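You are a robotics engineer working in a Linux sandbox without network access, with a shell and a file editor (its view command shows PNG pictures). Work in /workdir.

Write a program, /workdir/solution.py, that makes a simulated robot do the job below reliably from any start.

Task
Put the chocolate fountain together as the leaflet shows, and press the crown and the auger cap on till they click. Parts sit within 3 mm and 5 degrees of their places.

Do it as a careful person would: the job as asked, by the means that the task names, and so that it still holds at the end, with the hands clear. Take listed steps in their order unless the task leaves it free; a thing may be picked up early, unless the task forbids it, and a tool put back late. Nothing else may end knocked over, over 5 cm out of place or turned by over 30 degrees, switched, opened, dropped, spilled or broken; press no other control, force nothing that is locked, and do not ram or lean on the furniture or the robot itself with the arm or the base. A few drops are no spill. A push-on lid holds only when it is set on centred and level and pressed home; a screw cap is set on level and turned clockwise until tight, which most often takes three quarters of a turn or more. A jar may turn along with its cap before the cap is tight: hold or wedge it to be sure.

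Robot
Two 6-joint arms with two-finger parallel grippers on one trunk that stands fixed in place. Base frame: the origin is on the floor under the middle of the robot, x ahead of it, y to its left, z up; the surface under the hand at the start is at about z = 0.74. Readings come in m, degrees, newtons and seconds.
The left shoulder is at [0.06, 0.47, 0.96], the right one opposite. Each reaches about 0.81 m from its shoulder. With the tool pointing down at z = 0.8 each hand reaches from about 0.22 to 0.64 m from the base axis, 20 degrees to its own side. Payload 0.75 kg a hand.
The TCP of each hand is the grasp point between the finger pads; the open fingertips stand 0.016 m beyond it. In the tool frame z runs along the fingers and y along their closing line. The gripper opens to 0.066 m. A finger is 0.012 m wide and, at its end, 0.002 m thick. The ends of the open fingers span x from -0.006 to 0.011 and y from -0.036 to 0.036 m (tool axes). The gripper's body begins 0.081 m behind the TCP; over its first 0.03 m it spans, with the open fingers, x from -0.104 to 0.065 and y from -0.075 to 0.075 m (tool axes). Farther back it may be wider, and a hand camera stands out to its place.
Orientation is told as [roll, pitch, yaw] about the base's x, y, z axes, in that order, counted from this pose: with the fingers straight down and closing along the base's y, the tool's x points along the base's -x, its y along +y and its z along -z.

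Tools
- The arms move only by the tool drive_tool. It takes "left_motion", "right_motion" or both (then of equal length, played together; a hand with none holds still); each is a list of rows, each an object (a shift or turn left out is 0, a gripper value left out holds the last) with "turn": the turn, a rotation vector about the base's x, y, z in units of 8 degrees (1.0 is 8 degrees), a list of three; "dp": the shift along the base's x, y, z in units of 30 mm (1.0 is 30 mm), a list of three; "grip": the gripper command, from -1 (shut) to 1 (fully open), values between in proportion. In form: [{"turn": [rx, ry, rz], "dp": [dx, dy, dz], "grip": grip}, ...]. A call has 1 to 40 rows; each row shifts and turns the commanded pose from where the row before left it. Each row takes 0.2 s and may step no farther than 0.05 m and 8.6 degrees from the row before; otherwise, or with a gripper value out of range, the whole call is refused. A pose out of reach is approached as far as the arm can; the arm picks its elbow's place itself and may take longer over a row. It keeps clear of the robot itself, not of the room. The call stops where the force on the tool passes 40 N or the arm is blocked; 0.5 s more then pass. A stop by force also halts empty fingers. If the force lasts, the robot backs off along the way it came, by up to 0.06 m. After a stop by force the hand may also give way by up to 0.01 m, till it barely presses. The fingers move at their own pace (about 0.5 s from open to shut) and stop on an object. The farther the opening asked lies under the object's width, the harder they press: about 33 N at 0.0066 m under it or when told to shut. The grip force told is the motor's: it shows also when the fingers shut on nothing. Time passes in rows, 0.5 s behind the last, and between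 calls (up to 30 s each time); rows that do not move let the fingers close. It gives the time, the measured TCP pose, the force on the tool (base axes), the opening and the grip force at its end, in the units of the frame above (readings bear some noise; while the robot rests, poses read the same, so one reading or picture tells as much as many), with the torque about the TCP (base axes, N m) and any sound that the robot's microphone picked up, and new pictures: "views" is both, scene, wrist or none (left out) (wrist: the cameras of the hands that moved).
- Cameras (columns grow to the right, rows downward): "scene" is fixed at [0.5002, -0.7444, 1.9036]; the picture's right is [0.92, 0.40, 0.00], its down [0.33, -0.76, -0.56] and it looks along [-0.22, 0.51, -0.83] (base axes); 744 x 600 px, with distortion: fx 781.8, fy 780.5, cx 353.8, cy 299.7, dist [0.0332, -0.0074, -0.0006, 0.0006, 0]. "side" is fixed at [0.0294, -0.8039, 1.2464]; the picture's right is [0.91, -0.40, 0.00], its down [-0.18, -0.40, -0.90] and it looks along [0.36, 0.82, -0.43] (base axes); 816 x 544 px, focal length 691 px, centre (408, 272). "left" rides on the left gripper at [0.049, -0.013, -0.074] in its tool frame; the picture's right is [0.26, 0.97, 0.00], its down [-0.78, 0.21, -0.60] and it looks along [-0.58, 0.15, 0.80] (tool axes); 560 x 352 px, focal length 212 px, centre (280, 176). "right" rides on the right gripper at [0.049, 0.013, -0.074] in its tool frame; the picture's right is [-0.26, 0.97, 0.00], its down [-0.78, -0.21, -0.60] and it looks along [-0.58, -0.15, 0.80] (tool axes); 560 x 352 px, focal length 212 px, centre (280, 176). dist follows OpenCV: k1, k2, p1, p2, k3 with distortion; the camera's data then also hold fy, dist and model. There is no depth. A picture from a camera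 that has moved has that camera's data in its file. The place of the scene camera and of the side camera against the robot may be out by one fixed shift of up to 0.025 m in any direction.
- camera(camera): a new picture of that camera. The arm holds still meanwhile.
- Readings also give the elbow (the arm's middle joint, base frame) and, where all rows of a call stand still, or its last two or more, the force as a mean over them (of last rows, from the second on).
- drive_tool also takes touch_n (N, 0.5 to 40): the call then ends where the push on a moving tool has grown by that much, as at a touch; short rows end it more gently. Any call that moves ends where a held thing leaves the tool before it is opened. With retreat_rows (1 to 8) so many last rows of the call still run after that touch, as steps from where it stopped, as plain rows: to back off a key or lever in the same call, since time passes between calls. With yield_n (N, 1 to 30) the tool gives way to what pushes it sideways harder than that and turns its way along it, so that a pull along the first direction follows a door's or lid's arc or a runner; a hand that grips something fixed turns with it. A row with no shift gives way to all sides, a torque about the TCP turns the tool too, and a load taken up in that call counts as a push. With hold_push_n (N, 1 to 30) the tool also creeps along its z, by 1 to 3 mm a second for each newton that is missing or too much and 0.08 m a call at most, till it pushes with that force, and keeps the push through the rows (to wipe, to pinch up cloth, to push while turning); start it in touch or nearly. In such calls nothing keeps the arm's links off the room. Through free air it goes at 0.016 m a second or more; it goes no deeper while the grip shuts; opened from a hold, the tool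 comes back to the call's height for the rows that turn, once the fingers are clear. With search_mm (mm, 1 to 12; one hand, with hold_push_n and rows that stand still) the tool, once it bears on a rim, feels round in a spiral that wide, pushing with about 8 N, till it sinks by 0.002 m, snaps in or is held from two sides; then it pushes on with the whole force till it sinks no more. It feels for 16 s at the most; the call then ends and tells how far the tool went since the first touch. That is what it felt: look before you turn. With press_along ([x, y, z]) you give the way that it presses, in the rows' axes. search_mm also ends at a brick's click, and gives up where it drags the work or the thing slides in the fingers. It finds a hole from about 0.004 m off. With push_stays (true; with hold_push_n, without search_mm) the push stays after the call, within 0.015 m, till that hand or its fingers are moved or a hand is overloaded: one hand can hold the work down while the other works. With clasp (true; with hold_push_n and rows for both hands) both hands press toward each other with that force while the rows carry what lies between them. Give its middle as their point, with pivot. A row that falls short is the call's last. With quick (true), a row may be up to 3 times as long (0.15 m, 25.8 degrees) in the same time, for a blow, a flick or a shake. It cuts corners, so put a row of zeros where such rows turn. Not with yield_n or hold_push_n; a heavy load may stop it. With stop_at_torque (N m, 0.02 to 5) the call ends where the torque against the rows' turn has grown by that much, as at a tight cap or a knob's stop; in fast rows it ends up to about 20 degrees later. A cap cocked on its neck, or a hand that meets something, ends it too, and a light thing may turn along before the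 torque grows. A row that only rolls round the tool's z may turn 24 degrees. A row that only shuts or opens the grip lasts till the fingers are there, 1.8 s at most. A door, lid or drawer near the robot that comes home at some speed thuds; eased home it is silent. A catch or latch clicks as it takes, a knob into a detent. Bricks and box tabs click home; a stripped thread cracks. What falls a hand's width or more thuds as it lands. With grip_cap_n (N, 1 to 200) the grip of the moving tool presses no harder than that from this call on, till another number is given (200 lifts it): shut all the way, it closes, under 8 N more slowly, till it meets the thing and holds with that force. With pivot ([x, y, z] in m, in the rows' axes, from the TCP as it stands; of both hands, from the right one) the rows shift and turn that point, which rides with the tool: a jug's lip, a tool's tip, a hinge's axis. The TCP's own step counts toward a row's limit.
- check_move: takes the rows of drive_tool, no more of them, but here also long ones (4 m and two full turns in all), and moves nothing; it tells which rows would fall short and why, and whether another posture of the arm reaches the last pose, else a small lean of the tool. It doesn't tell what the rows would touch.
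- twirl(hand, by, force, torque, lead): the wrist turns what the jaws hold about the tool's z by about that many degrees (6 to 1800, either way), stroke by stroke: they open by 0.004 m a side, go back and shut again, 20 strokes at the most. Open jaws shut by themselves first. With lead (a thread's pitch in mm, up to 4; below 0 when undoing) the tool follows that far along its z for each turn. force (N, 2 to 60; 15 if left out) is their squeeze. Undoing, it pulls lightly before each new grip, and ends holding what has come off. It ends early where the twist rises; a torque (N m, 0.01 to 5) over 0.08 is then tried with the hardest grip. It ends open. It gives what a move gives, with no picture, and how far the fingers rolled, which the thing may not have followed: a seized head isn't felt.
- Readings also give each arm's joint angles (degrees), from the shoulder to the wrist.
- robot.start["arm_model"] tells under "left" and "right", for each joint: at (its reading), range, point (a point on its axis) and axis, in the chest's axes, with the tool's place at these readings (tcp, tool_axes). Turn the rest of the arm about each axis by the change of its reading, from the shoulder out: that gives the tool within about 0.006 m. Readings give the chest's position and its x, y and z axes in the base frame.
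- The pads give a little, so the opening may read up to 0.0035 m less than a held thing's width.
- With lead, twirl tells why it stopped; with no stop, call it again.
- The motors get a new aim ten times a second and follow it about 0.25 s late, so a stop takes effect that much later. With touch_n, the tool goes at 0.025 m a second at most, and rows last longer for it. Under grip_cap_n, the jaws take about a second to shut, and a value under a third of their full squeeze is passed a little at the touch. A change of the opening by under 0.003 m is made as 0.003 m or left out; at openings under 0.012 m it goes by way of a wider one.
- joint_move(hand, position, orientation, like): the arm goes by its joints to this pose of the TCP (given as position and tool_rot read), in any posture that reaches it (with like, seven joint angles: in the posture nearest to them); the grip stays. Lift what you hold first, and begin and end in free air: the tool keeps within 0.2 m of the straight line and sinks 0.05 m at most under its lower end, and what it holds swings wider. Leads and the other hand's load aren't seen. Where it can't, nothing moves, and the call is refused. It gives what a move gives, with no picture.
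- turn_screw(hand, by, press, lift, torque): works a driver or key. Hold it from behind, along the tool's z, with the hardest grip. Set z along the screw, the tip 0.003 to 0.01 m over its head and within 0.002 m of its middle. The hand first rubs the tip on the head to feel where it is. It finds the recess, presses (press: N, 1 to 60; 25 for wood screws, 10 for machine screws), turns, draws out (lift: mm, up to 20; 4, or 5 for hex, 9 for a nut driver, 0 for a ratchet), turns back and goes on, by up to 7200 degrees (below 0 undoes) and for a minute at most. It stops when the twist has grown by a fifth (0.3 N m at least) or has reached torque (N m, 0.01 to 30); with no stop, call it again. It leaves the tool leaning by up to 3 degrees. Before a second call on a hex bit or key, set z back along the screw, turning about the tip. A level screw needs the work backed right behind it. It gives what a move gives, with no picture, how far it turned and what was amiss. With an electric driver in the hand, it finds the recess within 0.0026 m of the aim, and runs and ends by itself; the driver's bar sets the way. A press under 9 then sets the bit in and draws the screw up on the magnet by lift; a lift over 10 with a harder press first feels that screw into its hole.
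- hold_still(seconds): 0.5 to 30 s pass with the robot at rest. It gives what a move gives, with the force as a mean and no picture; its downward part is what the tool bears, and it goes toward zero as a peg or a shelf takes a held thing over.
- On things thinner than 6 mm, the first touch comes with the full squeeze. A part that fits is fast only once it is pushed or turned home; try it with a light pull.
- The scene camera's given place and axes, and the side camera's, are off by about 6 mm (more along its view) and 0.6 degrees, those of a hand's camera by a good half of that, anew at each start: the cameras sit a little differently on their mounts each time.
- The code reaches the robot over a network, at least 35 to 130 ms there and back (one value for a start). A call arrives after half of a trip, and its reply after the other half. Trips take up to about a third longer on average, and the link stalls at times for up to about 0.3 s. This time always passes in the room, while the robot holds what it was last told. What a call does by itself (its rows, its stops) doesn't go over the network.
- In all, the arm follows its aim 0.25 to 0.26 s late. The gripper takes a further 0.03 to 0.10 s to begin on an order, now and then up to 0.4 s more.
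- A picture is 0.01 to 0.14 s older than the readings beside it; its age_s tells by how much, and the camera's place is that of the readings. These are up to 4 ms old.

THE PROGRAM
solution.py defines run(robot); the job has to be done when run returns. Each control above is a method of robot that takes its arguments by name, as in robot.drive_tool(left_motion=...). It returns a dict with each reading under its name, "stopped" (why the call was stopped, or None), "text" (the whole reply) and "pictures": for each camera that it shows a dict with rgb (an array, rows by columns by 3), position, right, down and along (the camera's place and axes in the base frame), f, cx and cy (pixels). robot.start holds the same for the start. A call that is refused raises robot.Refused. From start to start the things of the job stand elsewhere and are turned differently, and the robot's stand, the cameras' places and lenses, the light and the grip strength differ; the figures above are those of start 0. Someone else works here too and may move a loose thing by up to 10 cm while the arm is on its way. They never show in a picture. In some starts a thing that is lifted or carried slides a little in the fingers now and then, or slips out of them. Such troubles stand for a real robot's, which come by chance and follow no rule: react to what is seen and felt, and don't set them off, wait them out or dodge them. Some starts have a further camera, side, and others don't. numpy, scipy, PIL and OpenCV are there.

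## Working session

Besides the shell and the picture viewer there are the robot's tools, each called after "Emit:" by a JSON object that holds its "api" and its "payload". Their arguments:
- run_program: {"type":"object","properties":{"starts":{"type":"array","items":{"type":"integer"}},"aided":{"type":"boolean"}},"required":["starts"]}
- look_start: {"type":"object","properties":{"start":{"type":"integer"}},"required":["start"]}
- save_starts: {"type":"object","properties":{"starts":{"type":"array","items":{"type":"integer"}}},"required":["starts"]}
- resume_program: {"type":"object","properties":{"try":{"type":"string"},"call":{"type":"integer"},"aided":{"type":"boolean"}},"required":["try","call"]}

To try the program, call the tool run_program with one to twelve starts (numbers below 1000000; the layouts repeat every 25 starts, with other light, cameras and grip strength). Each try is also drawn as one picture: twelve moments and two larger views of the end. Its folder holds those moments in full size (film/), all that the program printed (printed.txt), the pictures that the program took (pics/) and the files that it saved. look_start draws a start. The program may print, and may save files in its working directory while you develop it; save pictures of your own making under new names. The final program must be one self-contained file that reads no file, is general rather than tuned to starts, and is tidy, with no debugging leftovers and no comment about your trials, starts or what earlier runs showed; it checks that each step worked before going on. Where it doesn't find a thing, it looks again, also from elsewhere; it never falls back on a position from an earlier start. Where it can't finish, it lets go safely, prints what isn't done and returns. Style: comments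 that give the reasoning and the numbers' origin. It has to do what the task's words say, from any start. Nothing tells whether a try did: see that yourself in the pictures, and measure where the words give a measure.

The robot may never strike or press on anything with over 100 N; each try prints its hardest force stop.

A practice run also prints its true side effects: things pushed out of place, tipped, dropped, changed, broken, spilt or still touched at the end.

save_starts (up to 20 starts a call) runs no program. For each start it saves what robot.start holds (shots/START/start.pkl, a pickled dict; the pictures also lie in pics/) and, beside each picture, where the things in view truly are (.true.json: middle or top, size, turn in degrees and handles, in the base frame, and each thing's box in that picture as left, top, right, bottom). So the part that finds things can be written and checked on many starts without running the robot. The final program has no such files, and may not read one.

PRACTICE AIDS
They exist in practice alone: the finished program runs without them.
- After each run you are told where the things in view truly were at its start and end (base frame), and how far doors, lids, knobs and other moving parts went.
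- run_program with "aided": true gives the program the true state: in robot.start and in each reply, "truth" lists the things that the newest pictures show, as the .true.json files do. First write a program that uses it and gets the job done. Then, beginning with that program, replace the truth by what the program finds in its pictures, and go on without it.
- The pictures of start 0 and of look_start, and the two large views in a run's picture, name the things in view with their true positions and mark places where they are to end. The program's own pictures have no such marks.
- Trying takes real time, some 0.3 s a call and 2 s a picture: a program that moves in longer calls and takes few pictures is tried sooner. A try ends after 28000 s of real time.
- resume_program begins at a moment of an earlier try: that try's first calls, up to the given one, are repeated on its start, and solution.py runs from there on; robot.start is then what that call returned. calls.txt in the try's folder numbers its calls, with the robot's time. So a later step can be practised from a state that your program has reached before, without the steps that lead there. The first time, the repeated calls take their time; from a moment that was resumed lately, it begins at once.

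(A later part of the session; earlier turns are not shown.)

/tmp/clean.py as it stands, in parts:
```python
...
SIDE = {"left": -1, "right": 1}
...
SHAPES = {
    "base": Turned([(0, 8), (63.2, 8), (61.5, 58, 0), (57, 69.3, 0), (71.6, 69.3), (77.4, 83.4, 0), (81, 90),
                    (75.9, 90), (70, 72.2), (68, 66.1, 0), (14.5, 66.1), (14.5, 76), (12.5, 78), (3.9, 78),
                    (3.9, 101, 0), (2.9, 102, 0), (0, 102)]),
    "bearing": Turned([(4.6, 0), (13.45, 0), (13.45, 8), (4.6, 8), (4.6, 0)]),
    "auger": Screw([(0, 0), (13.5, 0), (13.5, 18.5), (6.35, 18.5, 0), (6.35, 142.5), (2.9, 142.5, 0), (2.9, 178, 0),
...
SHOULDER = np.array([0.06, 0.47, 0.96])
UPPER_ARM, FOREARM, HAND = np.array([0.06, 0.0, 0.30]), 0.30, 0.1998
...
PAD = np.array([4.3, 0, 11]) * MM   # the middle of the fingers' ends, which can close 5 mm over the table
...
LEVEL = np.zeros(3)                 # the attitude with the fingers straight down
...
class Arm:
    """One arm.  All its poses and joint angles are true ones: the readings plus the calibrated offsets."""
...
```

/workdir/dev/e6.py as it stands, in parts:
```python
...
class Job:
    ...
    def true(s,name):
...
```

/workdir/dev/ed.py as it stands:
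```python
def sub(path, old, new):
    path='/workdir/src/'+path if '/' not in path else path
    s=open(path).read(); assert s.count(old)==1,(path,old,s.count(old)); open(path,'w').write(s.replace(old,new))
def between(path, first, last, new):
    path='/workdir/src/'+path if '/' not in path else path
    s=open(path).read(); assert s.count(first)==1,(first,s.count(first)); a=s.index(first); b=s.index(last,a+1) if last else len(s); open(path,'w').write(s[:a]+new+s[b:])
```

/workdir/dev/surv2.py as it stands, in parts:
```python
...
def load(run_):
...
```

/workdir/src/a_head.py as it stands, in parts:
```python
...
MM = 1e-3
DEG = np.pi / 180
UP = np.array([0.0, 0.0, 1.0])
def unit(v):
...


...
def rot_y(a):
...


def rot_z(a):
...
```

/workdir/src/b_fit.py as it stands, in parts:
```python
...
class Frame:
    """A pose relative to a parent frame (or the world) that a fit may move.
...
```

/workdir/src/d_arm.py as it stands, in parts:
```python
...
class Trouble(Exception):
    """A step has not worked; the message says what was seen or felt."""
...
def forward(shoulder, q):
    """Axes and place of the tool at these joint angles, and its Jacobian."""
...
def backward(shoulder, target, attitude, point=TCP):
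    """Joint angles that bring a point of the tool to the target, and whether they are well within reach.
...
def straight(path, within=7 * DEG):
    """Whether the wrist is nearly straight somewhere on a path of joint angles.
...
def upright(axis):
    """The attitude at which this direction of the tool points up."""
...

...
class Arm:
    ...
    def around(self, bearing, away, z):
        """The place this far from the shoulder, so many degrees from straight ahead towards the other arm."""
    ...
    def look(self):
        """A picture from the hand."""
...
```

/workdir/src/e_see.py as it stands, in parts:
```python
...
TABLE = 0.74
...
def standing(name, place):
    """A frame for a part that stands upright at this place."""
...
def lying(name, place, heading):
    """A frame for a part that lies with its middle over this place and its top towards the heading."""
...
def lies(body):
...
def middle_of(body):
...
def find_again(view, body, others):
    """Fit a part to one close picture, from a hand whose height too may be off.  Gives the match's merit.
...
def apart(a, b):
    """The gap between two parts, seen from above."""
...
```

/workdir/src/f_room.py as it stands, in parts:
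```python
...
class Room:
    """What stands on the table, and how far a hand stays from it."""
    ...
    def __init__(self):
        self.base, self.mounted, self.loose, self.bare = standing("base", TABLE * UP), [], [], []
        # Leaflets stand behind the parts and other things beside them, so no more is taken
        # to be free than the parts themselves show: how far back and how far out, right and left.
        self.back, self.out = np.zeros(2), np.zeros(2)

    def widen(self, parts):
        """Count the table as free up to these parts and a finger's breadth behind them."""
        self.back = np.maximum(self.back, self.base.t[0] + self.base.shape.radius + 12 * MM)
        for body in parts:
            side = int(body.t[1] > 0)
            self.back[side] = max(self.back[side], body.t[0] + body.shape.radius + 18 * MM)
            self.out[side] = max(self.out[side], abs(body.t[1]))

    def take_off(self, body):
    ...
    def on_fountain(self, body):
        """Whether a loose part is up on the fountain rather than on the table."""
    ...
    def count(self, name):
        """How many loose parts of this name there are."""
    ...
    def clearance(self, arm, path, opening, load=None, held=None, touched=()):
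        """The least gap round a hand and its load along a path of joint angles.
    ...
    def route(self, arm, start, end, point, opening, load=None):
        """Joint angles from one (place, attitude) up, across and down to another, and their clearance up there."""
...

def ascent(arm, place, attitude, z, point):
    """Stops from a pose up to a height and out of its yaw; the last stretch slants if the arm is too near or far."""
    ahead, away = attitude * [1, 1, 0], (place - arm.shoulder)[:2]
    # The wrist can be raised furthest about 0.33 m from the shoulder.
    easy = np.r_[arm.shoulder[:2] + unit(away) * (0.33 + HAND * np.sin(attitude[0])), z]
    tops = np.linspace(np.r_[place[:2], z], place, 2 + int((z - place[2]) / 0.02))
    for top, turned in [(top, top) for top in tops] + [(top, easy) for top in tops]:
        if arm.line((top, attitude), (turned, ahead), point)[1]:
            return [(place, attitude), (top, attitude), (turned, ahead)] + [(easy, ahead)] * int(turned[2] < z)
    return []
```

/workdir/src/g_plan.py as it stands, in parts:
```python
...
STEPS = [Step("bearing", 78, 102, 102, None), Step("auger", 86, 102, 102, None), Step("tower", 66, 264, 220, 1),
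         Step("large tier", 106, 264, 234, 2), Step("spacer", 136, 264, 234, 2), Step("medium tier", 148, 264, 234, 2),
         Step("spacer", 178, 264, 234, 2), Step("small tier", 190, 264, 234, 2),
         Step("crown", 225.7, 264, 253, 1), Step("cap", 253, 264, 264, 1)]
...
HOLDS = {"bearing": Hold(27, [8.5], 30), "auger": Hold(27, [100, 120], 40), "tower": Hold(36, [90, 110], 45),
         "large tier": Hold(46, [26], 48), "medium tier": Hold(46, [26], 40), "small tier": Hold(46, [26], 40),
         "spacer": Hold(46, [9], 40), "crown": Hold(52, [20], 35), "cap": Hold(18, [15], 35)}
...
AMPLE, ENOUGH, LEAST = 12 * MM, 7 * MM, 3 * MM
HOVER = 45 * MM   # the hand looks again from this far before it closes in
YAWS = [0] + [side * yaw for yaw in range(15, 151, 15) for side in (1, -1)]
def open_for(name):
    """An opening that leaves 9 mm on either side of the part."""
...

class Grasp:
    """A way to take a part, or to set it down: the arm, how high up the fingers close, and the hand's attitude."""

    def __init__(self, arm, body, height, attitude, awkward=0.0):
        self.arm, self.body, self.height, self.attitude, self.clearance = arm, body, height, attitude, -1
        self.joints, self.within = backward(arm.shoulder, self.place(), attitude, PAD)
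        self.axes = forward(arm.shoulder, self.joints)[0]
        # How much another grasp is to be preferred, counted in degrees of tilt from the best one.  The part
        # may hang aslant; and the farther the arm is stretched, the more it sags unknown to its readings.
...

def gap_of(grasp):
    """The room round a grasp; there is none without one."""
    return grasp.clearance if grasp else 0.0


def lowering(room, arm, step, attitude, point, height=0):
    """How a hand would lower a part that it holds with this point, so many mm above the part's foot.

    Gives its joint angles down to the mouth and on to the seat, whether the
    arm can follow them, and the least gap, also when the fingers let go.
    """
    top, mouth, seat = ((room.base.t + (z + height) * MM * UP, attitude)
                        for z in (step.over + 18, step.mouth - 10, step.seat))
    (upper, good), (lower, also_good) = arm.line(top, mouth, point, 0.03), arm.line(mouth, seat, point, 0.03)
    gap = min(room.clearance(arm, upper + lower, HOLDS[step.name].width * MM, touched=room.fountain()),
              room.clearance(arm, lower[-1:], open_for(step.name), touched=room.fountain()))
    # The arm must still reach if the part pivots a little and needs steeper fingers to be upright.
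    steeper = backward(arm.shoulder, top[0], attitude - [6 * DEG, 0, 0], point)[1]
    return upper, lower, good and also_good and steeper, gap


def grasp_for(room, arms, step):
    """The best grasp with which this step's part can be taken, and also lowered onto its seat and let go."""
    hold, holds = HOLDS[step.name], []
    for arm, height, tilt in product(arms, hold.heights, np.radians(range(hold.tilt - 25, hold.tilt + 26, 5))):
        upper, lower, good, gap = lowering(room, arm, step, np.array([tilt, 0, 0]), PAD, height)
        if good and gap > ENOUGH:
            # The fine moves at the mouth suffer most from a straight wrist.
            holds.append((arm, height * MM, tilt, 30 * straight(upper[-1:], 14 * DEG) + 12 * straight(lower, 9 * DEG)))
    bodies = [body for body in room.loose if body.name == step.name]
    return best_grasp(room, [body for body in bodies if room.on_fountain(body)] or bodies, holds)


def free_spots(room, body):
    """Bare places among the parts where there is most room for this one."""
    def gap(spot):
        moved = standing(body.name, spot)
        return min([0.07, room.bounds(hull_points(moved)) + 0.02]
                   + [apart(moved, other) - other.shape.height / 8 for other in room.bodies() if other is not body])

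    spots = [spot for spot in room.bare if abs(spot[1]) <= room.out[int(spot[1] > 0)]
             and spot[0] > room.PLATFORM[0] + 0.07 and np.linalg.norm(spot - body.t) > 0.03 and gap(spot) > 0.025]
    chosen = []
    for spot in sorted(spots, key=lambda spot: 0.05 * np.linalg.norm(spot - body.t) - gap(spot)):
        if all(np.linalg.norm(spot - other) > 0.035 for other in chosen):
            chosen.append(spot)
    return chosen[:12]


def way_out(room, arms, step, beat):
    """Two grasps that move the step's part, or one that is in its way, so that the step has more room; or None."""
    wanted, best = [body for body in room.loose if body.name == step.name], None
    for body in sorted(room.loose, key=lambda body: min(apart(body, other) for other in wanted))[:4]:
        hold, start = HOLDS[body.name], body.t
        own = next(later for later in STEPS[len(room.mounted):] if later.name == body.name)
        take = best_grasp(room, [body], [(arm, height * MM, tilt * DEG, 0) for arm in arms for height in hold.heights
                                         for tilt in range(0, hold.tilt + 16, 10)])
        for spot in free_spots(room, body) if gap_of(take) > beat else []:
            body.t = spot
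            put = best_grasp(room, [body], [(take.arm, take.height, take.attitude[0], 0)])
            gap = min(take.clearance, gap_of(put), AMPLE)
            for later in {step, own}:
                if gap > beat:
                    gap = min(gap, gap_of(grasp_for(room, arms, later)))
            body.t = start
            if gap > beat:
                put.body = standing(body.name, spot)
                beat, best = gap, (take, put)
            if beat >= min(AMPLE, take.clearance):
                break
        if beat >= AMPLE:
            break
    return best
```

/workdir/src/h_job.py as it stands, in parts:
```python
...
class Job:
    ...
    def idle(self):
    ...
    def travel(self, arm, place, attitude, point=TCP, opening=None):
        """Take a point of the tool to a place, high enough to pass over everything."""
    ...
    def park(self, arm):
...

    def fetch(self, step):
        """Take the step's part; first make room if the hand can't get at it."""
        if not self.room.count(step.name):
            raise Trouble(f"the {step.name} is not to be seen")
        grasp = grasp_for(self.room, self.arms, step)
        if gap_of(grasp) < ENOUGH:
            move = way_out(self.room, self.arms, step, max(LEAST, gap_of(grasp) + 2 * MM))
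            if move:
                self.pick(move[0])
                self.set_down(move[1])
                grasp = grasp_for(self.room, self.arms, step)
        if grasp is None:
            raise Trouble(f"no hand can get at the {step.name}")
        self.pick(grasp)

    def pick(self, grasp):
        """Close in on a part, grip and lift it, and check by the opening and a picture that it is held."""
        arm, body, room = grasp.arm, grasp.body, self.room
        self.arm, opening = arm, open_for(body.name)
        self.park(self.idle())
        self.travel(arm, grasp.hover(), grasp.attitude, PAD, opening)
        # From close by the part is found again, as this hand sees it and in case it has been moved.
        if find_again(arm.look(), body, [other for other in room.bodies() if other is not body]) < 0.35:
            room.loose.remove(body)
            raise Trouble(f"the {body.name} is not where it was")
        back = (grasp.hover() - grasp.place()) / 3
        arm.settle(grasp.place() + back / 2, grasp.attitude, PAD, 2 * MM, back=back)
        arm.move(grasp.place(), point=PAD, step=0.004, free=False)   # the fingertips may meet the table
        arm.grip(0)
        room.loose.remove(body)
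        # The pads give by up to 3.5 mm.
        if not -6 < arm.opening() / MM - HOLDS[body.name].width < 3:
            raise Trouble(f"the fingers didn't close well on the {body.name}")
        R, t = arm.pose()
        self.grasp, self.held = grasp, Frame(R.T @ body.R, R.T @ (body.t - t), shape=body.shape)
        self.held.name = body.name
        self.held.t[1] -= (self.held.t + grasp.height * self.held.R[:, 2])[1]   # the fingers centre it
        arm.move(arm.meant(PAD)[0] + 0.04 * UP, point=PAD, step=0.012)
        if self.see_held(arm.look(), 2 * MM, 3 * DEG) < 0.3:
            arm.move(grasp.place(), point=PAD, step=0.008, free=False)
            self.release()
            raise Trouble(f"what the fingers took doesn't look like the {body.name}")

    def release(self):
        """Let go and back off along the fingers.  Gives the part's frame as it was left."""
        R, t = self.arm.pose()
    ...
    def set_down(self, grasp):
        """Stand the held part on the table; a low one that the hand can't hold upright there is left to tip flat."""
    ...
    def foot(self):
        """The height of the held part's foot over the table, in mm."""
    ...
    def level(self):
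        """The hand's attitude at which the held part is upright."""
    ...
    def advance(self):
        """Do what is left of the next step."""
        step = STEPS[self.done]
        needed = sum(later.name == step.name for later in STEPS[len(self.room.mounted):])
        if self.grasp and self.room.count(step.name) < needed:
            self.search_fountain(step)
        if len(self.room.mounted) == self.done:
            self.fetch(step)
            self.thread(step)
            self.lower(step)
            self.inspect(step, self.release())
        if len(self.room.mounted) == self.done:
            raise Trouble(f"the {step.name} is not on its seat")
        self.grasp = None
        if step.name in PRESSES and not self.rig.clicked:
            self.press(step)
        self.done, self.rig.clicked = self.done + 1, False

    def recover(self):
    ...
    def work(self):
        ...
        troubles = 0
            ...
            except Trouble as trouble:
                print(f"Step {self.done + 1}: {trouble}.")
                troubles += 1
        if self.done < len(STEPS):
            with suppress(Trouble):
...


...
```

```bash
cd /workdir && PYTHONPATH=dev python - <<'EOF'
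from ed import *
sub('f_room.py','''    """Stops from a pose up to a height and out of its yaw; the last stretch slants if the arm is too near or far."""
    ahead, away = attitude * [1, 1, 0], (place - arm.shoulder)[:2]
    # The wrist can be raised furthest about 0.33 m from the shoulder.
    easy = np.r_[arm.shoulder[:2] + unit(away) * (0.33 + HAND * np.sin(attitude[0])), z]
''','''    """Stops from a pose up to a height, where the hand points ahead; the last stretch slants if the arm needs it."""
    ahead, away = np.r_[max(attitude[0], 0), attitude[1], 0], (place - arm.shoulder)[:2]
    # The wrist can be raised furthest about 0.33 m from the shoulder.
    easy = np.r_[arm.shoulder[:2] + unit(away) * (0.33 + HAND * np.sin(ahead[0])), z]
''')
sub('f_room.py','''        self.base, self.mounted, self.loose, self.bare = standing("base", TABLE * UP), [], [], []
''','''        self.base, self.mounted, self.loose, self.bare = standing("base", TABLE * UP), [], [], []
        self.failed = []   # the grasps after which something has gone wrong
''')
sub('f_room.py','''            side = int(body.t[1] > 0)
            self.back[side] = max(self.back[side], body.t[0] + body.shape.radius + 18 * MM)
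            self.out[side] = max(self.out[side], abs(body.t[1]))
''','''            x, y, _ = middle_of(body)
            side = int(y > 0)
            self.back[side] = max(self.back[side], x + body.shape.radius + 18 * MM)
            self.out[side] = max(self.out[side], abs(y))
''')
between('g_plan.py','class Grasp:','def gap_of(grasp)','''def ways_to_hold(body, tilts):
    """Heights on a part, and tilts at which the hand holds it upright.  One that lies needs a nearly level hand."""
    if lies(body):
        return product(np.array([0.6, 0.72, 0.45]) * body.shape.height, np.radians(range(45, 86, 10)))
    return product(np.array(HOLDS[body.name].heights) * MM, np.radians(tilts))


def attitudes(arm, body, height, tilt):
    """The attitudes from all round a part's axis that take it for this tilt; from about above if it lies."""
    if not lies(body):
        return [np.array([tilt, 0, yaw * DEG]) for yaw in YAWS]
    axis = body.R[:, 2]
    x, y, _ = body.t + height * axis - arm.shoulder
    laid = rot_z(np.arctan2(axis[1], axis[0]) - np.arctan2(y, x)) @ rot_y(np.arccos(axis[2]))
    # Leaning aside, the hand gets past a neighbour, as long as the lower fingertip stays over the table.
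    aside = np.arcsin((body.shape.radius - 6 * MM) / (open_for(body.name) / 2 + 5 * MM))
    turns = [Rotation.from_matrix(laid @ rot_z(share * aside) @ rot_y(-tilt)) for share in (0, 0.5, -0.5, 1, -1)]
    return [turn.as_euler("ZYZ")[[1, 2, 0]] * [-1, -1, 1] for turn in turns]


class Grasp:
    """A way to take a part, or to set it down: the arm, how high up the fingers close, and the hand's attitude."""

    def __init__(self, arm, body, height, attitude, awkward=0.0):
        self.arm, self.body, self.height, self.attitude, self.clearance = arm, body, height, attitude, -1
        self.joints, self.within = backward(arm.shoulder, self.place(), attitude, PAD)
        self.axes = forward(arm.shoulder, self.joints)[0]
        # How much another grasp is to be preferred, counted in degrees of tilt from the best one.  The part
        # may hang aslant; and the farther the arm is stretched, the more it sags unknown to its readings.
        self.tilt, roll, _ = upright(self.axes.T @ body.R[:, 2])
        turned = abs(self.tilt - HOLDS[body.name].tilt * DEG) + 2 * abs(roll) + 0.3 * abs(attitude[2])
        turned += abs(attitude[1])
        self.awkward = (awkward + turned / DEG + 20 * straight([self.joints], 10 * DEG)
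                        + max(0, np.linalg.norm(body.t - arm.shoulder) - 0.65) / (5 * MM))

    def place(self):
        return self.body.t + self.height * self.body.R[:, 2]

    def hover(self):
        return self.place() - HOVER * self.axes[:, 2]

    def like(self, other):
        same = self.arm is other.arm and self.body.name == other.body.name
        return same and abs(self.attitude - other.attitude).max() < 8 * DEG

    def try_out(self, room, beat):
        """Find the least gap while the hand comes down, closes in and goes up, unless it can't beat a given one."""
        def gap(path):   # on the fountain the fingers have to make do with any gap at all
            slack = LEAST * room.on_fountain(self.body)
            return room.clearance(self.arm, path, open_for(self.body.name), held=self.body) + slack

        if self.within and gap([self.joints]) > beat:
            top = max(1.03, self.place()[2])
            down, up = (ascent(self.arm, low, self.attitude, top, PAD) for low in (self.hover(), self.place()))
            stops = down[::-1] + up
            legs = [self.arm.line(a, b, PAD, 0.03) for a, b in zip(stops, stops[1:])]
            if down and up and all(good for _, good in legs):
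                self.clearance = gap(sum((path for path, _ in legs), []))


def best_grasp(room, bodies, holds):
    """The handiest grasp with ample room, else the roomiest, else None.  Each failure makes its like less handy.

    `holds` lists (arm, height, tilt, how awkward that is later on).
    """
    grasps = [Grasp(arm, body, height, attitude, awkward) for body in bodies for arm, height, tilt, awkward in holds
              for attitude in attitudes(arm, body, height, tilt)]
    best = None
    for grasp in sorted(grasps, key=lambda g: g.awkward + 8 * sum(map(g.like, room.failed))):
        beat = max(gap_of(best) + MM, LEAST)
        grasp.try_out(room, beat)
        if grasp.clearance > beat:
            best = grasp
        if gap_of(best) >= AMPLE:
            break
    return best


''')
sub('g_plan.py','''    """How a hand would lower a part that it holds with this point, so many mm above the part's foot.
''','''    """How a hand would lower a part that it holds with this point, this high above the part's foot.
''')
sub('g_plan.py','((room.base.t + (z + height) * MM * UP, attitude)','((room.base.t + (z * MM + height) * UP, attitude)')
between('g_plan.py','    hold, holds = HOLDS[step.name], []','def free_spots','''    bodies, holds = [body for body in room.loose if body.name == step.name], []
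    bodies = [body for body in bodies if room.on_fountain(body)] or bodies
    for arm, (height, tilt) in product(arms, ways_to_hold(bodies[0], HOLDS[step.name].tilt + np.arange(-25, 26, 5))):
        upper, lower, good, gap = lowering(room, arm, step, np.array([tilt, 0, 0]), PAD, height)
        if good and gap > ENOUGH:
            # The fine moves at the mouth suffer most from a straight wrist.
            holds.append((arm, height, tilt, 30 * straight(upper[-1:], 14 * DEG) + 12 * straight(lower, 9 * DEG)))
    return best_grasp(room, bodies, holds)


''')
between('g_plan.py','        hold, start = HOLDS[body.name], body.t','            if gap > beat:\n                put.body','''        start, own = (body.R, body.t), next(later for later in STEPS[len(room.mounted):] if later.name == body.name)
        ways = ways_to_hold(body, range(0, HOLDS[body.name].tilt + 16, 10))
        take = best_grasp(room, [body], [(arm, *way, 0) for arm, way in product(arms, ways)])
        for spot in free_spots(room, body) if gap_of(take) > beat else []:
            body.R, body.t = np.eye(3), spot
            put = best_grasp(room, [body], [(take.arm, take.height, take.tilt, 0)])
            gap = min(take.clearance, gap_of(put), AMPLE)
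            for later in {step, own}:
                if gap > beat:
                    gap = min(gap, gap_of(grasp_for(room, arms, later)))
            body.R, body.t = start
''')
between('h_job.py','    def fetch(self, step):','        back = (grasp.hover() - grasp.place()) / 3','''    def fetch(self, step):
        """Take the step's part; first make room if the hand can't get at it."""
        if not self.room.count(step.name):
            raise Trouble(f"the {step.name} is not to be seen")
        cleared = False
        for _ in range(6):
            grasp = grasp_for(self.room, self.arms, step)
            cramped = gap_of(grasp) < ENOUGH and not cleared
            move = cramped and way_out(self.room, self.arms, step, max(LEAST, gap_of(grasp) + 2 * MM))
            if not (move or grasp):
                raise Trouble(f"no hand can get at the {step.name}")
            if not self.approach(move[0] if move else grasp):
                continue
            if not move:
                return self.pick(grasp)
            self.pick(move[0])
            self.set_down(move[1])
            cleared = True
        raise Trouble(f"the {step.name} is elsewhere at each look")

    def approach(self, grasp):
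        """Find a part again from close by, as this hand sees it.  Gives whether the grasp still suits it."""
        body, room, place, axis = grasp.body, self.room, grasp.place(), grasp.body.R[:, 2]
        self.arm = grasp.arm
        self.park(self.idle())
        self.travel(self.arm, grasp.hover(), grasp.attitude, PAD, open_for(body.name))
        if find_again(self.arm.look(), body, [other for other in room.bodies() if other is not body]) < 0.35:
            room.loose.remove(body)
            raise Trouble(f"the {body.name} is not where it was")
        # The hands' own errors stay under 10 mm; beyond that the part has been moved, and may still be moving.
        return np.linalg.norm((grasp.place() - place)[:2]) < 12 * MM and axis @ body.R[:, 2] > np.cos(10 * DEG)

    def pick(self, grasp):
        """Close in on a part, grip and lift it, and check by the opening and a picture that it is held."""
        arm, body, room = grasp.arm, grasp.body, self.room
''')
sub('h_job.py','''                print(f"Step {self.done + 1}: {trouble}.")
                troubles += 1
''','''                print(f"Step {self.done + 1}: {trouble}.")
                troubles += 1
''')
sub('h_job.py','''        self.arm = grasp.arm
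        self.park(self.idle())
''','''        self.arm = grasp.arm
        room.tried.append(grasp)
        self.park(self.idle())
''')
sub('f_room.py','self.failed = []   # the grasps after which something has gone wrong','self.tried = []   # the grasps that have been tried in this step')
sub('g_plan.py','room.failed','room.tried')
sub('g_plan.py','Each failure makes its like less handy.','Each try makes its like less handy.')
sub('h_job.py','''        self.done, self.rig.clicked = self.done + 1, False
''','''        self.done, self.room.tried, self.rig.clicked = self.done + 1, [], False
''')
EOF
cat > dev/plan4.py <<'EOF'
import sys,os,glob
sys.path.insert(0,'/workdir/dev')
src=os.environ.get('SRC','/workdir/src')
for f in sorted(glob.glob(src+'/[a-y]_*.py')): exec(compile(open(f).read(),f,'exec'))
import time,json
_NAME={'fountain base':'base','auger bearing':'bearing','fountain auger':'auger','fountain tower':'tower','tier spacer':'spacer','fountain crown':'crown','auger cap':'cap'}
def true_parts(s):
    th={}
    for p in glob.glob(f'/workdir/shots/{s}/pics/*.true.json'):
        for t in json.load(open(p))['things']:
            n=_NAME.get(t['name'],t['name'])
            if n in SHAPES: th[(n,tuple(t['centre'][:2]))]=1
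    return sorted(th)
class A:
    line=Arm.line; around=Arm.around
    def __init__(s,n): s.name=n; s.shoulder=SHOULDER*[1,-SIDE[n],1]
arms=[A('left'),A('right')]
def tag(g): return '%s%d/%d'%(g.arm.name[0],round(g.attitude[0]/DEG),round(g.attitude[2]/DEG))
def setup(n):
    B=[standing(nm,np.r_[c,TABLE]) for nm,c in true_parts(n)]
    room=Room(); room.base=[b for b in B if b.name=='base'][0]; B.remove(room.base); room.loose=B; room.widen(B)
    return room
def bare(room): room.bare=[np.r_[x,y,TABLE] for x in np.arange(.15,.66,.02) for y in np.arange(-.62,.56,.02) if all(apart(standing('cap',np.r_[x,y,TABLE]),b)>.021 for b in room.bodies())]
def routes(room,g,step):
    arm=g.arm; park=(arm.around(15,.22,1.07),LEVEL)
    p,c1=room.route(arm,park,(g.hover(),g.attitude),PAD,open_for(step.name))
    room.loose.remove(g.body); R,t,_=forward(arm.shoulder,backward(arm.shoulder,g.place(),g.attitude,PAD)[0]); held=Frame(R.T@g.body.R,R.T@(g.body.t-t),shape=g.body.shape)
    p,c2=room.route(arm,(g.body.t+.04*UP,g.attitude),(room.base.t+(step.over+12)*MM*UP,np.array(upright(held.R[:,2]))),held.t,HOLDS[step.name].width*MM,held)
    return c1,c2
if __name__=='__main__':
  for n in map(int,sys.argv[1:]) if sys.argv[1:] else range(25):
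    room=setup(n); out=[]; t0=time.time(); bare(room)
    for step in STEPS:
        if not room.count(step.name): out.append('?'); continue
        g=grasp_for(room,arms,step)
        if gap_of(g)<ENOUGH:
            t1=time.time(); w=way_out(room,arms,step,max(LEAST,gap_of(g)+2*MM))
            out.append('[%s %.0f'%(step.name,gap_of(g)*1e3)+(' move %s %s %s by %s'%(w[0].body.name,tag(w[0]),tag(w[1]),((w[1].body.t-w[0].body.t)[:2]*1e3).round()) if w else '')+']')
            if w: w[0].body.t=w[1].body.t; g=grasp_for(room,arms,step)
        if not g: out.append('FAIL'); break
        c1,c2=routes(room,g,step)
        out.append(tag(g)+('' if g.clearance>=AMPLE else '*%.0f'%(g.clearance*1e3))+('' if min(c1,c2)>.015 else '(route %.0f %.0f)'%(c1*1e3,c2*1e3)))
        room.mounted.append(Frame(t=step.seat*MM*UP,parent=room.base,shape=SHAPES[step.name]))
    print(n,' '.join(out),flush=True); print(n,'%.0fs'%(time.time()-t0),file=sys.stderr,end=' ')
EOF
export OMP_NUM_THREADS=1 OPENBLAS_NUM_THREADS=1
(SRC=/workdir/src_bak_031 timeout 560 python dev/plan4.py > /tmp/p_old.txt &  timeout 560 python dev/plan4.py > /tmp/p_new.txt; wait); echo; diff /tmp/p_old.txt /tmp/p_new.txt; wc -l /tmp/p_*.txt
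```

```text
1c1
< 0 [bearing 0 move auger l40/-30 l40/-30 by [-109.  -67.]] l40/30 r40/0 l30/75 r43/0 r35/0 r30/0 l40/-45 l40/0 r35/-45 r35/0
---
> 0 [bearing 0 move auger l40/-30 l40/-30 by [-109.  -67.]] l40/30 r40/0 l45/45 r43/0 r35/0 r30/0 l40/-45 l40/0 r35/-45 r35/0
3,7c3,7
< 2 l35/30 l35/0 l45/0 r43/0 r35/45 r40/45 r45/30*10 l35/0 r35/0 r35/0
< 3 l35/45 l40/30 l40/-45 r43/0 l40/0 r40/0 r35/0 l40/0 r35/0 r30/0
< 4 [bearing 0 move tower l50/0 l50/0 by [-212. -216.]] l40/30*10 l40/-15 l45/0 r48/0 l40/0 r40/0 r40/-30 l40/0 r45/0 r40/0
< 5 [bearing 0 move auger l40/0 l40/0 by [-73. -54.]] l40/30 r40/-30 l65/0 r48/0 [spacer 0 move spacer r10/135 r10/0 by [48. 86.]] r35/60 r25/75 [spacer 0 move spacer l30/0 l30/30 by [ 78. -19.]] l55/0 r40/0 r35/0 r20/60
< 6 r5/105 l40/-15 l45/0 r48/0 l40/0 r30/0 r25/0 l40/0 r35/0 r25/-15*8
---
> 2 l35/30 l35/0 l45/0 r43/0 r35/45 r40/45 r45/30*11 l35/0 r35/0 r35/0
> 3 l35/45 l40/30 l45/45 r43/0 l40/0 r40/0 r35/0 l40/0 r35/0 r30/0
> 4 [bearing 0 move tower l50/0 l50/0 by [-212. -216.]] l40/30*10 l40/15 l45/0 r48/0 l40/0 r40/0 r40/-30 l40/0 r45/0 r40/0
> 5 [bearing 0 move auger l40/0 l40/0 by [-73. -54.]] r30/-60 r40/-30 l65/0 r48/0 r35/105 r40/-75 [spacer 0 move spacer l30/0 l30/30 by [ 78. -19.]] l50/0 r40/0 r35/0 r20/60
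> 6 r5/105 l40/15 l45/0 r48/0 l40/0 r30/0 r25/0 l40/0 r35/0 r25/-15*8
10,11c10,11
< 9 r25/30*10 r40/0 l55/0 r48/0 l45/0 r30/0 r35/60 l45/-45 r35/0 r10/-90*10
< 10 l30/15 l35/0 l45/0 r48/0 r40/30 r40/0 l20/0 l40/0 r40/0 l35/0
---
> 9 r10/105 r40/0 l55/0 r48/0 l45/0 r30/0 r40/60 l45/-45 r35/0 r10/-90*10
> 10 r30/-15 l35/0 l45/0 r48/0 r40/30 r40/0 l20/0 l40/0 r40/0 l35/0
13,21c13,21
< 12 r30/45 l40/15 l45/0 r43/0 l40/0 r40/0 r40/30 l40/0 r35/-30 l35/-30
< 13 l30/-75 l40/45 l45/0 r43/0 [spacer 0 move spacer r10/135 r10/0 by [62. 77.]] r40/45 r40/45 [spacer 0 move spacer r0/105 r0/0 by [  99. -244.]] r40/0 l40/0 r35/0 r35/45
< 14 l30/45 l40/30 l30/-75 r43/0 r40/0 r40/0 l40/0 l40/0 r35/-30 r35/0
< 15 r30/45 r40/0 l65/0 r48/0 r40/0 r30/0 r35/-15 r65/0 r35/0 r35/0
< 16 l30/30 l40/0 l45/0 r48/0 l40/-30 r50/0 r45/0 l40/0 r50/0 l35/-15
< 17 r30/30 l45/0 l45/30 r43/0 l35/-45 r35/75 r40/45 l35/-60 r35/0 r35/15
< 18 l35/30 l40/0 l55/0 r43/0 r40/0 r40/0 l45/-30*11 l50/0 r40/0 r40/0
< 19 [bearing 0 move tower l50/0 l50/0 by [63. 38.]] l45/30*11 l40/15 l45/30 r48/0 l35/0 r40/60 r40/0 l40/0 r35/0 r15/105
< 20 l10/-105 l45/0 l35/30 r43/0 l40/0 r35/60 r40/45 l35/0 r35/-45 [cap 5 move cap r0/0 r0/0 by [  7. -77.]] r35/45
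---
> 12 r30/-45 l40/15 l45/0 r43/0 l40/0 r40/0 r40/30 l40/0 r35/-30 l35/-30
> 13 l30/-75 l40/45 l45/0 r43/0 r40/105 r40/45 [spacer 0 move spacer r0/105 r0/0 by [  99. -244.]] r40/0 l40/0 r35/0 r35/45
> 14 l30/45 l40/30 l45/45 r43/0 r40/0 r40/0 l40/0 l40/0 r35/-30 r35/0
> 15 r30/45 r40/0 l65/0 r48/0 r40/0 r30/0 r35/-15 r50/15 r35/0 r35/0
> 16 l30/-30 l40/0 l45/0 r48/0 l40/-30 r50/0 r45/0 l40/0 r50/0 l35/15
> 17 r30/30 l45/0 l45/30 r43/0 r35/45 r40/60 l35/-45 l40/-60 r35/0 r35/-15
> 18 l35/-30 l40/0 l55/0 r43/0 r40/0 r40/0 l45/-30*10 l50/0 r40/0 r40/0
> 19 [bearing 0 move tower l50/0 l50/0 by [63. 38.]] l45/30*11 l40/15 l45/30 r48/0 l35/0 r40/45 r40/0 l40/0 r35/0 r35/105
> 20 r10/90 l45/0 l45/45 r43/0 l40/0 r40/60 r40/45 l35/0 r35/-45 [cap 6 move cap r0/0 r0/0 by [  7. -77.]] r35/45
23,25c23,25
< 22 l30/15 l40/-15 l55/0 r43/0 r40/0 r40/0 l45/0 l45/30 r40/0 l50/0
< 23 l45/0 l40/-15 l45/0 r48/0 l40/0 r40/0 l40/-30 l40/0 r35/-30 r35/0
< 24 l30/30 l40/30 r60/0 r48/0 r35/0 r25/75 l40/45 l40/0 r35/0 l35/-30
---
> 22 l30/15 l40/15 l55/0 r43/0 r40/0 r40/0 l45/0 l45/30 r40/0 l50/0
> 23 l45/0 l40/15 l45/0 r48/0 l40/0 r40/0 l40/-30 l40/0 r35/-30 r35/0
> 24 l30/30 l40/30 l45/-45 r48/0 r35/0 r40/60 l40/45 l40/0 r35/0 l35/-30
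  25 /tmp/p_new.txt
  25 /tmp/p_old.txt
  50 total0 4s 1 2s 2 2s 3 2s 4 12s 5 6s 6 2s 7 2s 8 2s 9 2s 10 2s 11 2s 12 2s 13 4s 14 2s 15 2s 16 2s 17 2s 18 2s 19 12s 20 3s 21 2s 22 2s 23 2s 24 3s 0 4s 1 2s 2 2s 3 2s 4 17s 5 5s 6 3s 7 2s 8 2s 9 3s 10 2s 11 2s 12 2s 13 4s 14 2s 15 2s 16 2s 17 2s 18 2s 19 18s 20 4s 21 2s 22 2s 23 2s 24 3s 
```

```bash
cd /workdir && cat > dev/plan5.py <<'EOF'
import sys; sys.path.insert(0,'/workdir/dev')
from plan4 import *
def tag(g): return '%s h%.0f T%.0f %s *%.0f'%(g.arm.name[0],g.height*1e3,g.tilt/DEG,np.round(g.attitude/DEG).astype(int).tolist(),g.clearance*1e3)
for k in map(int,sys.argv[1].split(',')):
  step=STEPS[k]
  for n in range(*map(int,sys.argv[2].split(','))):
    room=setup(n); rs=np.random.RandomState(n*10+k); t0=time.time()
    for s in STEPS[:k]:
        b=[b for b in room.loose if b.name==s.name]
        if b: room.loose.remove(b[0])
        room.mounted.append(Frame(t=s.seat*MM*UP,parent=room.base,shape=SHAPES[s.name]))
    b=[b for b in room.loose if b.name==step.name]
    if not b: continue
    b=b[0]; room.loose.remove(b)
    for _ in range(999):
        L=lying(step.name,b.t+rs.rand()*(room.base.t-b.t)+np.r_[rs.randn(2)*.07,0],rs.rand()*6.28); E=np.array([L.t,L.t+L.R[:,2]*L.shape.height])
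        if all(apart(L,o)>(-.012 if o is room.base else 0) for o in room.bodies()) and E[:,0].min()>.19 and (E[:,0]<room.back[(E[:,1]>0)*1]).all(): break
    room.loose.append(L); bare(room); room.widen([L]); out=''
    g=grasp_for(room,arms,step)
    if gap_of(g)<ENOUGH:
        w=way_out(room,arms,step,max(LEAST,gap_of(g)+2*MM))
        if w:
            out+=' MOVE %s %s -> %s'%(w[0].body.name,tag(w[0]),tag(w[1])); w[0].body.t=w[1].body.t; w[0].body.R=np.eye(3); g=grasp_for(room,arms,step)
    print(step.name,n,(middle_of(L)[:2]*1e3).round(),'gap %.0f'%(1e3*min(apart(L,o) for o in room.bodies() if o is not L)),out,'|',tag(g)+' routes %s'%(np.array(routes(room,g,step))*1e3).round() if g else 'FAIL','%.0fs'%(time.time()-t0),flush=True)
EOF
export OMP_NUM_THREADS=1 OPENBLAS_NUM_THREADS=1
(timeout 560 python dev/plan5.py 2,9 0,25 > /tmp/a.txt 2>&1 &  timeout 560 python dev/plan5.py 1 0,25 > /tmp/b.txt 2>&1; wait); cat /tmp/a.txt /tmp/b.txt
```

```text
tower 0 [342. 138.] gap 19  | l h101 T75 [-21, -46, -162] *4 routes [60. 30.] 27s
tower 1 [352.  32.] gap 36  | l h121 T75 [-15, 0, -82] *15 routes [60. 35.] 1s
tower 2 [455. 311.] gap 99  | l h121 T66 [-38, -54, -112] *10 routes [ 53. -99.] 1s
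tower 3 [427. 257.] gap 27  | FAIL 10s
tower 4 [480. 409.] gap 25  | l h121 T55 [-35, 0, -92] *27 routes [ 60. -81.] 1s
tower 5 [388.  10.] gap 31  | r h101 T75 [-15, 0, 92] *30 routes [60.  0.] 1s
tower 6 [414. 181.] gap 31  | l h101 T45 [-47, 21, 150] *13 routes [54. 11.] 1s
tower 7 [458. 236.] gap 59  | l h76 T55 [-35, 0, -105] *14 routes [  53. -122.] 1s
tower 8 [358. 279.] gap 11  | l h76 T55 [-35, 0, 82] *17 routes [60. 35.] 1s
tower 9 [349.  33.] gap 24  | r h121 T85 [-5, 0, 109] *15 routes [59. 19.] 1s
tower 10 [408. 230.] gap 3  | l h121 T45 [-45, 0, 144] *14 routes [60. 32.] 1s
tower 11 [489. 200.] gap 29  | l h76 T85 [-30, 81, 140] *4 routes [ 51. -11.] 11s
tower 12 [363. 373.] gap 30  | l h76 T75 [-21, 46, -136] *43 routes [60. 39.] 1s
tower 13 [403. 188.] gap 31  | l h121 T85 [-5, 0, -70] *13 routes [ 59. -79.] 1s
tower 14 [335. 300.] gap 39  | l h76 T75 [-15, 0, -173] *36 routes [ 60. -55.] 1s
tower 15 [ 351. -191.] gap 0  | r h121 T75 [-21, 46, 141] *5 routes [60.  0.] 7s
tower 16 [466. 440.] gap 71  | FAIL 10s
tower 17 [382. 281.] gap 49  | l h121 T85 [-5, 0, -81] *16 routes [60. 22.] 1s
tower 18 [455.  80.] gap -5  | l h76 T85 [-16, -72, -147] *9 routes [30. 18.] 2s
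tower 19 [237. 190.] gap 50  | l h101 T45 [-45, 0, 117] *12 routes [60. 36.] 1s
tower 20 [304. 174.] gap 8  | l h76 T85 [-16, -72, -10] *11 routes [60. 33.] 1s
tower 21 [500. 207.] gap 24  | l h76 T55 [-35, 0, 161] *24 routes [53. 36.] 1s
tower 22 [540.  94.] gap -5  | l h101 T75 [-33, 66, 179] *3 routes [   60. -1000.] 42s
tower 23 [417. 170.] gap -10  | l h76 T75 [-15, 0, 160] *26 routes [60. 35.] 1s
tower 24 [310.  89.] gap -7  | l h76 T85 [-5, 0, -1] *27 routes [60. 34.] 1s
cap 0 [ 370. -331.] gap 249  | r h14 T75 [-15, 0, 65] *60 routes [60. 37.] 1s
cap 1 [287. 157.] gap 187  | l h14 T55 [-35, 0, 103] *38 routes [60. 37.] 1s
cap 2 [ 477. -203.] gap 132  | r h12 T85 [-9, -55, -141] *8 routes [60. 36.] 1s
cap 3 [418. -84.] gap -5  | FAIL 1s
cap 4 [368. -93.] gap 66  | r h14 T55 [-35, 0, -89] *23 routes [60. 37.] 1s
cap 5 [ 206. -207.] gap 93  | FAIL 1s
cap 6 [270.  15.] gap 37  | FAIL 1s
cap 7 [ 357. -164.] gap 116  | r h14 T85 [-5, 0, 8] *16 routes [60. 36.] 1s
cap 8 [ 325. -199.] gap 181  | r h14 T55 [-35, 0, -11] *38 routes [43. 37.] 1s
cap 9 [238. -64.] gap 61  | r h12 T85 [-9, 55, 5] *6 routes [60. 36.] 1s
cap 10 [506.  -7.] gap 10  | FAIL 1s
cap 11 [365.  61.] gap 30  | FAIL 1s
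cap 12 [401. -87.] gap -10  | FAIL 1s
cap 13 [ 279. -117.] gap 55  | r h12 T85 [-9, 55, 86] *10 routes [60. 36.] 1s
cap 14 [ 386. -117.] gap 75  | r h9 T55 [-35, 0, -83] *14 routes [60. 37.] 1s
cap 15 [277. -89.] gap 68  | FAIL 1s
cap 16 [392. -33.] gap 34  | r h14 T75 [-15, 0, -154] *20 routes [60.  0.] 3s
cap 17 [429. 130.] gap 3  | FAIL 1s
cap 18 [339. -14.] gap 60  | r h12 T85 [-6, 35, 2] *12 routes [50. 36.] 1s
cap 19 [ 315. -144.] gap 34  | r h14 T55 [-35, 0, -108] *22 routes [60. 36.] 1s
cap 20 [221.  44.] gap 80  | r h14 T85 [-5, 0, -40] *8 routes [60. 36.] 1s
cap 21 [311.  25.] gap 116  | r h14 T85 [-5, 0, 34] *51 routes [60. 37.] 1s
cap 22 [526. 156.] gap 119  | FAIL 1s
cap 23 [ 321. -156.] gap 117  | r h14 T55 [-35, 0, -133] *38 routes [60. 36.] 1s
cap 24 [431.  59.] gap 28  | FAIL 1s
auger 0 [304.  81.] gap -2  | FAIL 5s
auger 1 [324.  87.] gap 0  MOVE tower l h110 T50 [50, 0, 0] *39 -> l h110 T50 [50, 0, 0] *28 | l h128 T85 [-5, 0, 1] *22 routes [60. 36.] 2s
auger 2 [394. 214.] gap 25  | l h80 T75 [-21, 47, 144] *15 routes [ 60. -40.] 1s
auger 3 [448. 167.] gap 6  | l h80 T65 [-26, 18, -161] *10 routes [30.  5.] 2s
auger 4 [321.  -8.] gap 37  | r h128 T85 [-16, 72, 110] *11 routes [57. 36.] 1s
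auger 5 [381.  37.] gap 15  | l h128 T85 [-5, 0, -47] *17 routes [18. 19.] 1s
auger 6 [378.  60.] gap 2  | l h128 T65 [-26, -18, -160] *13 routes [60. 16.] 2s
auger 7 [343. 215.] gap 21  | l h128 T85 [-5, 0, 5] *20 routes [60. 36.] 1s
auger 8 [339. 242.] gap 55  | l h80 T75 [-15, 0, 1] *14 routes [60. 36.] 1s
auger 9 [267. -33.] gap 27  | r h80 T85 [-16, 72, 40] *10 routes [60. 31.] 1s
auger 10 [413. 174.] gap 10  | FAIL 20s
auger 11 [528. 202.] gap 0  MOVE tower l h90 T50 [50, 0, 0] *31 -> l h90 T50 [50, 0, 0] *31 | l h128 T65 [-29, 33, 155] *12 routes [ 39. -24.] 22s
auger 12 [427. 133.] gap 3  | FAIL 18s
auger 13 [469.  -5.] gap -8  | FAIL 11s
auger 14 [403. 240.] gap 31  | FAIL 10s
auger 15 [ 303. -241.] gap 6  | r h128 T85 [-5, 0, 1] *18 routes [60. 36.] 1s
auger 16 [521. 243.] gap 15  | FAIL 18s
auger 17 [297. 175.] gap 19  | l h107 T65 [-25, 0, 108] *17 routes [60. 24.] 1s
auger 18 [370. -93.] gap 26  MOVE cap r h15 T30 [30, 0, -30] *15 -> r h15 T30 [30, 0, 45] *14 | r h128 T45 [-46, 11, 74] *13 routes [41. 33.] 2s
auger 19 [415.  42.] gap -6  | FAIL 15s
auger 20 [335. 155.] gap 44  | l h80 T85 [-5, 0, 79] *17 routes [60. 42.] 1s
auger 21 [451. 176.] gap 2  MOVE spacer l h9 T40 [40, 0, 45] *18 -> l h9 T40 [40, 0, -45] *44 | l h107 T85 [-5, 0, -47] *20 routes [60.  3.] 2s
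auger 22 [430.  32.] gap -5  | FAIL 42s
auger 23 [449. 164.] gap 26  | l h107 T65 [-25, 0, -166] *12 routes [60. 36.] 1s
auger 24 [420. 118.] gap 9  | l h80 T85 [-16, -72, -110] *5 routes [ 42. -17.] 6s
```

```bash
cd /workdir && PYTHONPATH=dev python - <<'EOF'
from ed import *
sub('h_job.py','''            raise Trouble(f"what the fingers took doesn't look like the {body.name}")
''','''            raise Trouble(f"what the fingers took doesn't look like the {body.name}")
        if lies(body):   # it is set upright over the middle of the table, above everything
            self.travel(arm, arm.around(55, easy_reach(self.level()), 1.04 + grasp.height), self.level(), PAD)
''')
sub('f_room.py','''def ascent(arm''','''def easy_reach(attitude):
    """The distance from the shoulder at which the hand can be raised furthest; the wrist is then 0.33 m out."""
    return 0.33 + HAND * np.sin(attitude[0])


def ascent(arm''')
sub('f_room.py','''    # The wrist can be raised furthest about 0.33 m from the shoulder.
    easy = np.r_[arm.shoulder[:2] + unit(away) * (0.33 + HAND * np.sin(ahead[0])), z]
''','''    easy = np.r_[arm.shoulder[:2] + unit(away) * easy_reach(ahead), z]
''')
sub('/workdir/dev/plan4.py','''    p,c2=room.route(arm,(g.body.t+.04*UP''','''    if 'lies' in globals() and lies(g.body):
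        lv=np.array(upright(held.R[:,2])); top=arm.around(55,easy_reach(lv),1.04+g.height)
        p,c2=room.route(arm,(g.place()+.04*UP,g.attitude),(top,lv),PAD,HOLDS[step.name].width*MM,held)
        p,c3=room.route(arm,(top-g.height*UP,lv),(room.base.t+(step.over+12)*MM*UP,lv),held.t,HOLDS[step.name].width*MM,held)
        return c1,c2,c3
    p,c2=room.route(arm,(g.body.t+.04*UP''')
EOF
export OMP_NUM_THREADS=1 OPENBLAS_NUM_THREADS=1
(timeout 560 python dev/plan5.py 2,9 0,25 > /tmp/a.txt 2>&1 &  timeout 560 python dev/plan5.py 1 0,25 > /tmp/b.txt 2>&1; wait); cat /tmp/a.txt /tmp/b.txt | grep -v FAIL | sed 's/MOVE.*|/MOVE/'
```

```text
tower 0 [342. 138.] gap 19  | l h101 T75 [-21, -46, -162] *4 routes [60. 37. 36.] 28s
tower 1 [352.  32.] gap 36  | l h121 T75 [-15, 0, -82] *15 routes [60. 60. 36.] 1s
tower 2 [455. 311.] gap 99  | l h121 T66 [-38, -54, -112] *10 routes [53. 47. 36.] 1s
tower 4 [480. 409.] gap 25  | l h121 T55 [-35, 0, -92] *27 routes [60. 60. 36.] 1s
tower 5 [388.  10.] gap 31  | r h101 T75 [-15, 0, 92] *30 routes [60.  0. 36.] 1s
tower 6 [414. 181.] gap 31  | l h101 T45 [-47, 21, 150] *13 routes [54. 50. 36.] 1s
tower 7 [458. 236.] gap 59  | l h76 T55 [-35, 0, -105] *14 routes [53. 23. 36.] 1s
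tower 8 [358. 279.] gap 11  | l h76 T55 [-35, 0, 82] *17 routes [60. 60. 36.] 1s
tower 9 [349.  33.] gap 24  | r h121 T85 [-5, 0, 109] *15 routes [59. 20. 36.] 1s
tower 10 [408. 230.] gap 3  | l h121 T45 [-45, 0, 144] *14 routes [60. 60. 36.] 1s
tower 11 [489. 200.] gap 29  | l h76 T85 [-30, 81, 140] *4 routes [51.  1. 36.] 12s
tower 12 [363. 373.] gap 30  | l h76 T75 [-21, 46, -136] *43 routes [60. 60. 36.] 1s
tower 13 [403. 188.] gap 31  | l h121 T85 [-5, 0, -70] *13 routes [59. 48. 36.] 1s
tower 14 [335. 300.] gap 39  | l h76 T75 [-15, 0, -173] *36 routes [60. 38. 36.] 1s
tower 15 [ 351. -191.] gap 0  | r h121 T75 [-21, 46, 141] *5 routes [60. 60. 36.] 6s
tower 17 [382. 281.] gap 49  | l h121 T85 [-5, 0, -81] *16 routes [60. 35. 36.] 1s
tower 18 [455.  80.] gap -5  | l h76 T85 [-16, -72, -147] *9 routes [30.  5. 36.] 1s
tower 19 [237. 190.] gap 50  | l h101 T45 [-45, 0, 117] *12 routes [60. 60. 36.] 1s
tower 20 [304. 174.] gap 8  | l h76 T85 [-16, -72, -10] *11 routes [60. 40. 36.] 1s
tower 21 [500. 207.] gap 24  | l h76 T55 [-35, 0, 161] *24 routes [53. 13. 36.] 1s
tower 22 [540.  94.] gap -5  | l h101 T75 [-33, 66, 179] *3 routes [60. 50. 36.] 42s
tower 23 [417. 170.] gap -10  | l h76 T75 [-15, 0, 160] *26 routes [60. 48. 36.] 1s
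tower 24 [310.  89.] gap -7  | l h76 T85 [-5, 0, -1] *27 routes [60. 60. 36.] 1s
cap 0 [ 370. -331.] gap 249  | r h14 T75 [-15, 0, 65] *60 routes [60. 53. 36.] 1s
cap 1 [287. 157.] gap 187  | l h14 T55 [-35, 0, 103] *38 routes [60. 60. 36.] 1s
cap 2 [ 477. -203.] gap 132  | r h12 T85 [-9, -55, -141] *8 routes [60. 48. 36.] 1s
cap 4 [368. -93.] gap 66  | r h14 T55 [-35, 0, -89] *23 routes [60. 60. 36.] 1s
cap 7 [ 357. -164.] gap 116  | r h14 T85 [-5, 0, 8] *16 routes [60. 60. 36.] 1s
cap 8 [ 325. -199.] gap 181  | r h14 T55 [-35, 0, -11] *38 routes [43. 60. 36.] 1s
cap 9 [238. -64.] gap 61  | r h12 T85 [-9, 55, 5] *6 routes [60. 34. 34.] 1s
cap 13 [ 279. -117.] gap 55  | r h12 T85 [-9, 55, 86] *10 routes [60. 40. 36.] 1s
cap 14 [ 386. -117.] gap 75  | r h9 T55 [-35, 0, -83] *14 routes [60. 60. 36.] 1s
cap 16 [392. -33.] gap 34  | r h14 T75 [-15, 0, -154] *20 routes [60. 40. 36.] 3s
cap 18 [339. -14.] gap 60  | r h12 T85 [-6, 35, 2] *12 routes [50. 60. 36.] 1s
cap 19 [ 315. -144.] gap 34  | r h14 T55 [-35, 0, -108] *22 routes [60. 47. 36.] 1s
cap 20 [221.  44.] gap 80  | r h14 T85 [-5, 0, -40] *8 routes [60. 48. 36.] 1s
cap 21 [311.  25.] gap 116  | r h14 T85 [-5, 0, 34] *51 routes [60. 60. 36.] 1s
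cap 23 [ 321. -156.] gap 117  | r h14 T55 [-35, 0, -133] *38 routes [60. 60. 36.] 1s
auger 1 [324.  87.] gap 0  MOVE l h128 T85 [-5, 0, 1] *22 routes [60. 60. 60.] 2s
auger 2 [394. 214.] gap 25  | l h80 T75 [-21, 47, 144] *15 routes [60. 60. 60.] 1s
auger 3 [448. 167.] gap 6  | l h80 T65 [-26, 18, -161] *10 routes [30. -9. 60.] 1s
auger 4 [321.  -8.] gap 37  | r h128 T85 [-16, 72, 110] *11 routes [57. 13. 60.] 1s
auger 5 [381.  37.] gap 15  | l h128 T85 [-5, 0, -47] *17 routes [18. 17. 60.] 1s
auger 6 [378.  60.] gap 2  | l h128 T65 [-26, -18, -160] *13 routes [60. 15. 60.] 1s
auger 7 [343. 215.] gap 21  | l h128 T85 [-5, 0, 5] *20 routes [60. 60. 60.] 1s
auger 8 [339. 242.] gap 55  | l h80 T75 [-15, 0, 1] *14 routes [60. 60. 60.] 1s
auger 9 [267. -33.] gap 27  | r h80 T85 [-16, 72, 40] *10 routes [60. 60. 60.] 1s
auger 11 [528. 202.] gap 0  MOVE l h128 T65 [-29, 33, 155] *12 routes [39.  4. 60.] 18s
auger 15 [ 303. -241.] gap 6  | r h128 T85 [-5, 0, 1] *18 routes [60. 60. 60.] 0s
auger 17 [297. 175.] gap 19  | l h107 T65 [-25, 0, 108] *17 routes [60. 60. 60.] 1s
auger 18 [370. -93.] gap 26  MOVE r h128 T45 [-46, 11, 74] *13 routes [41. 44. 60.] 2s
auger 20 [335. 155.] gap 44  | l h80 T85 [-5, 0, 79] *17 routes [60. 60. 60.] 1s
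auger 21 [451. 176.] gap 2  MOVE l h107 T85 [-5, 0, -47] *20 routes [60. 60. 60.] 1s
auger 23 [449. 164.] gap 26  | l h107 T65 [-25, 0, -166] *12 routes [60. 36. 60.] 1s
auger 24 [420. 118.] gap 9  | l h80 T85 [-16, -72, -110] *5 routes [42.  7. 60.] 6s
```

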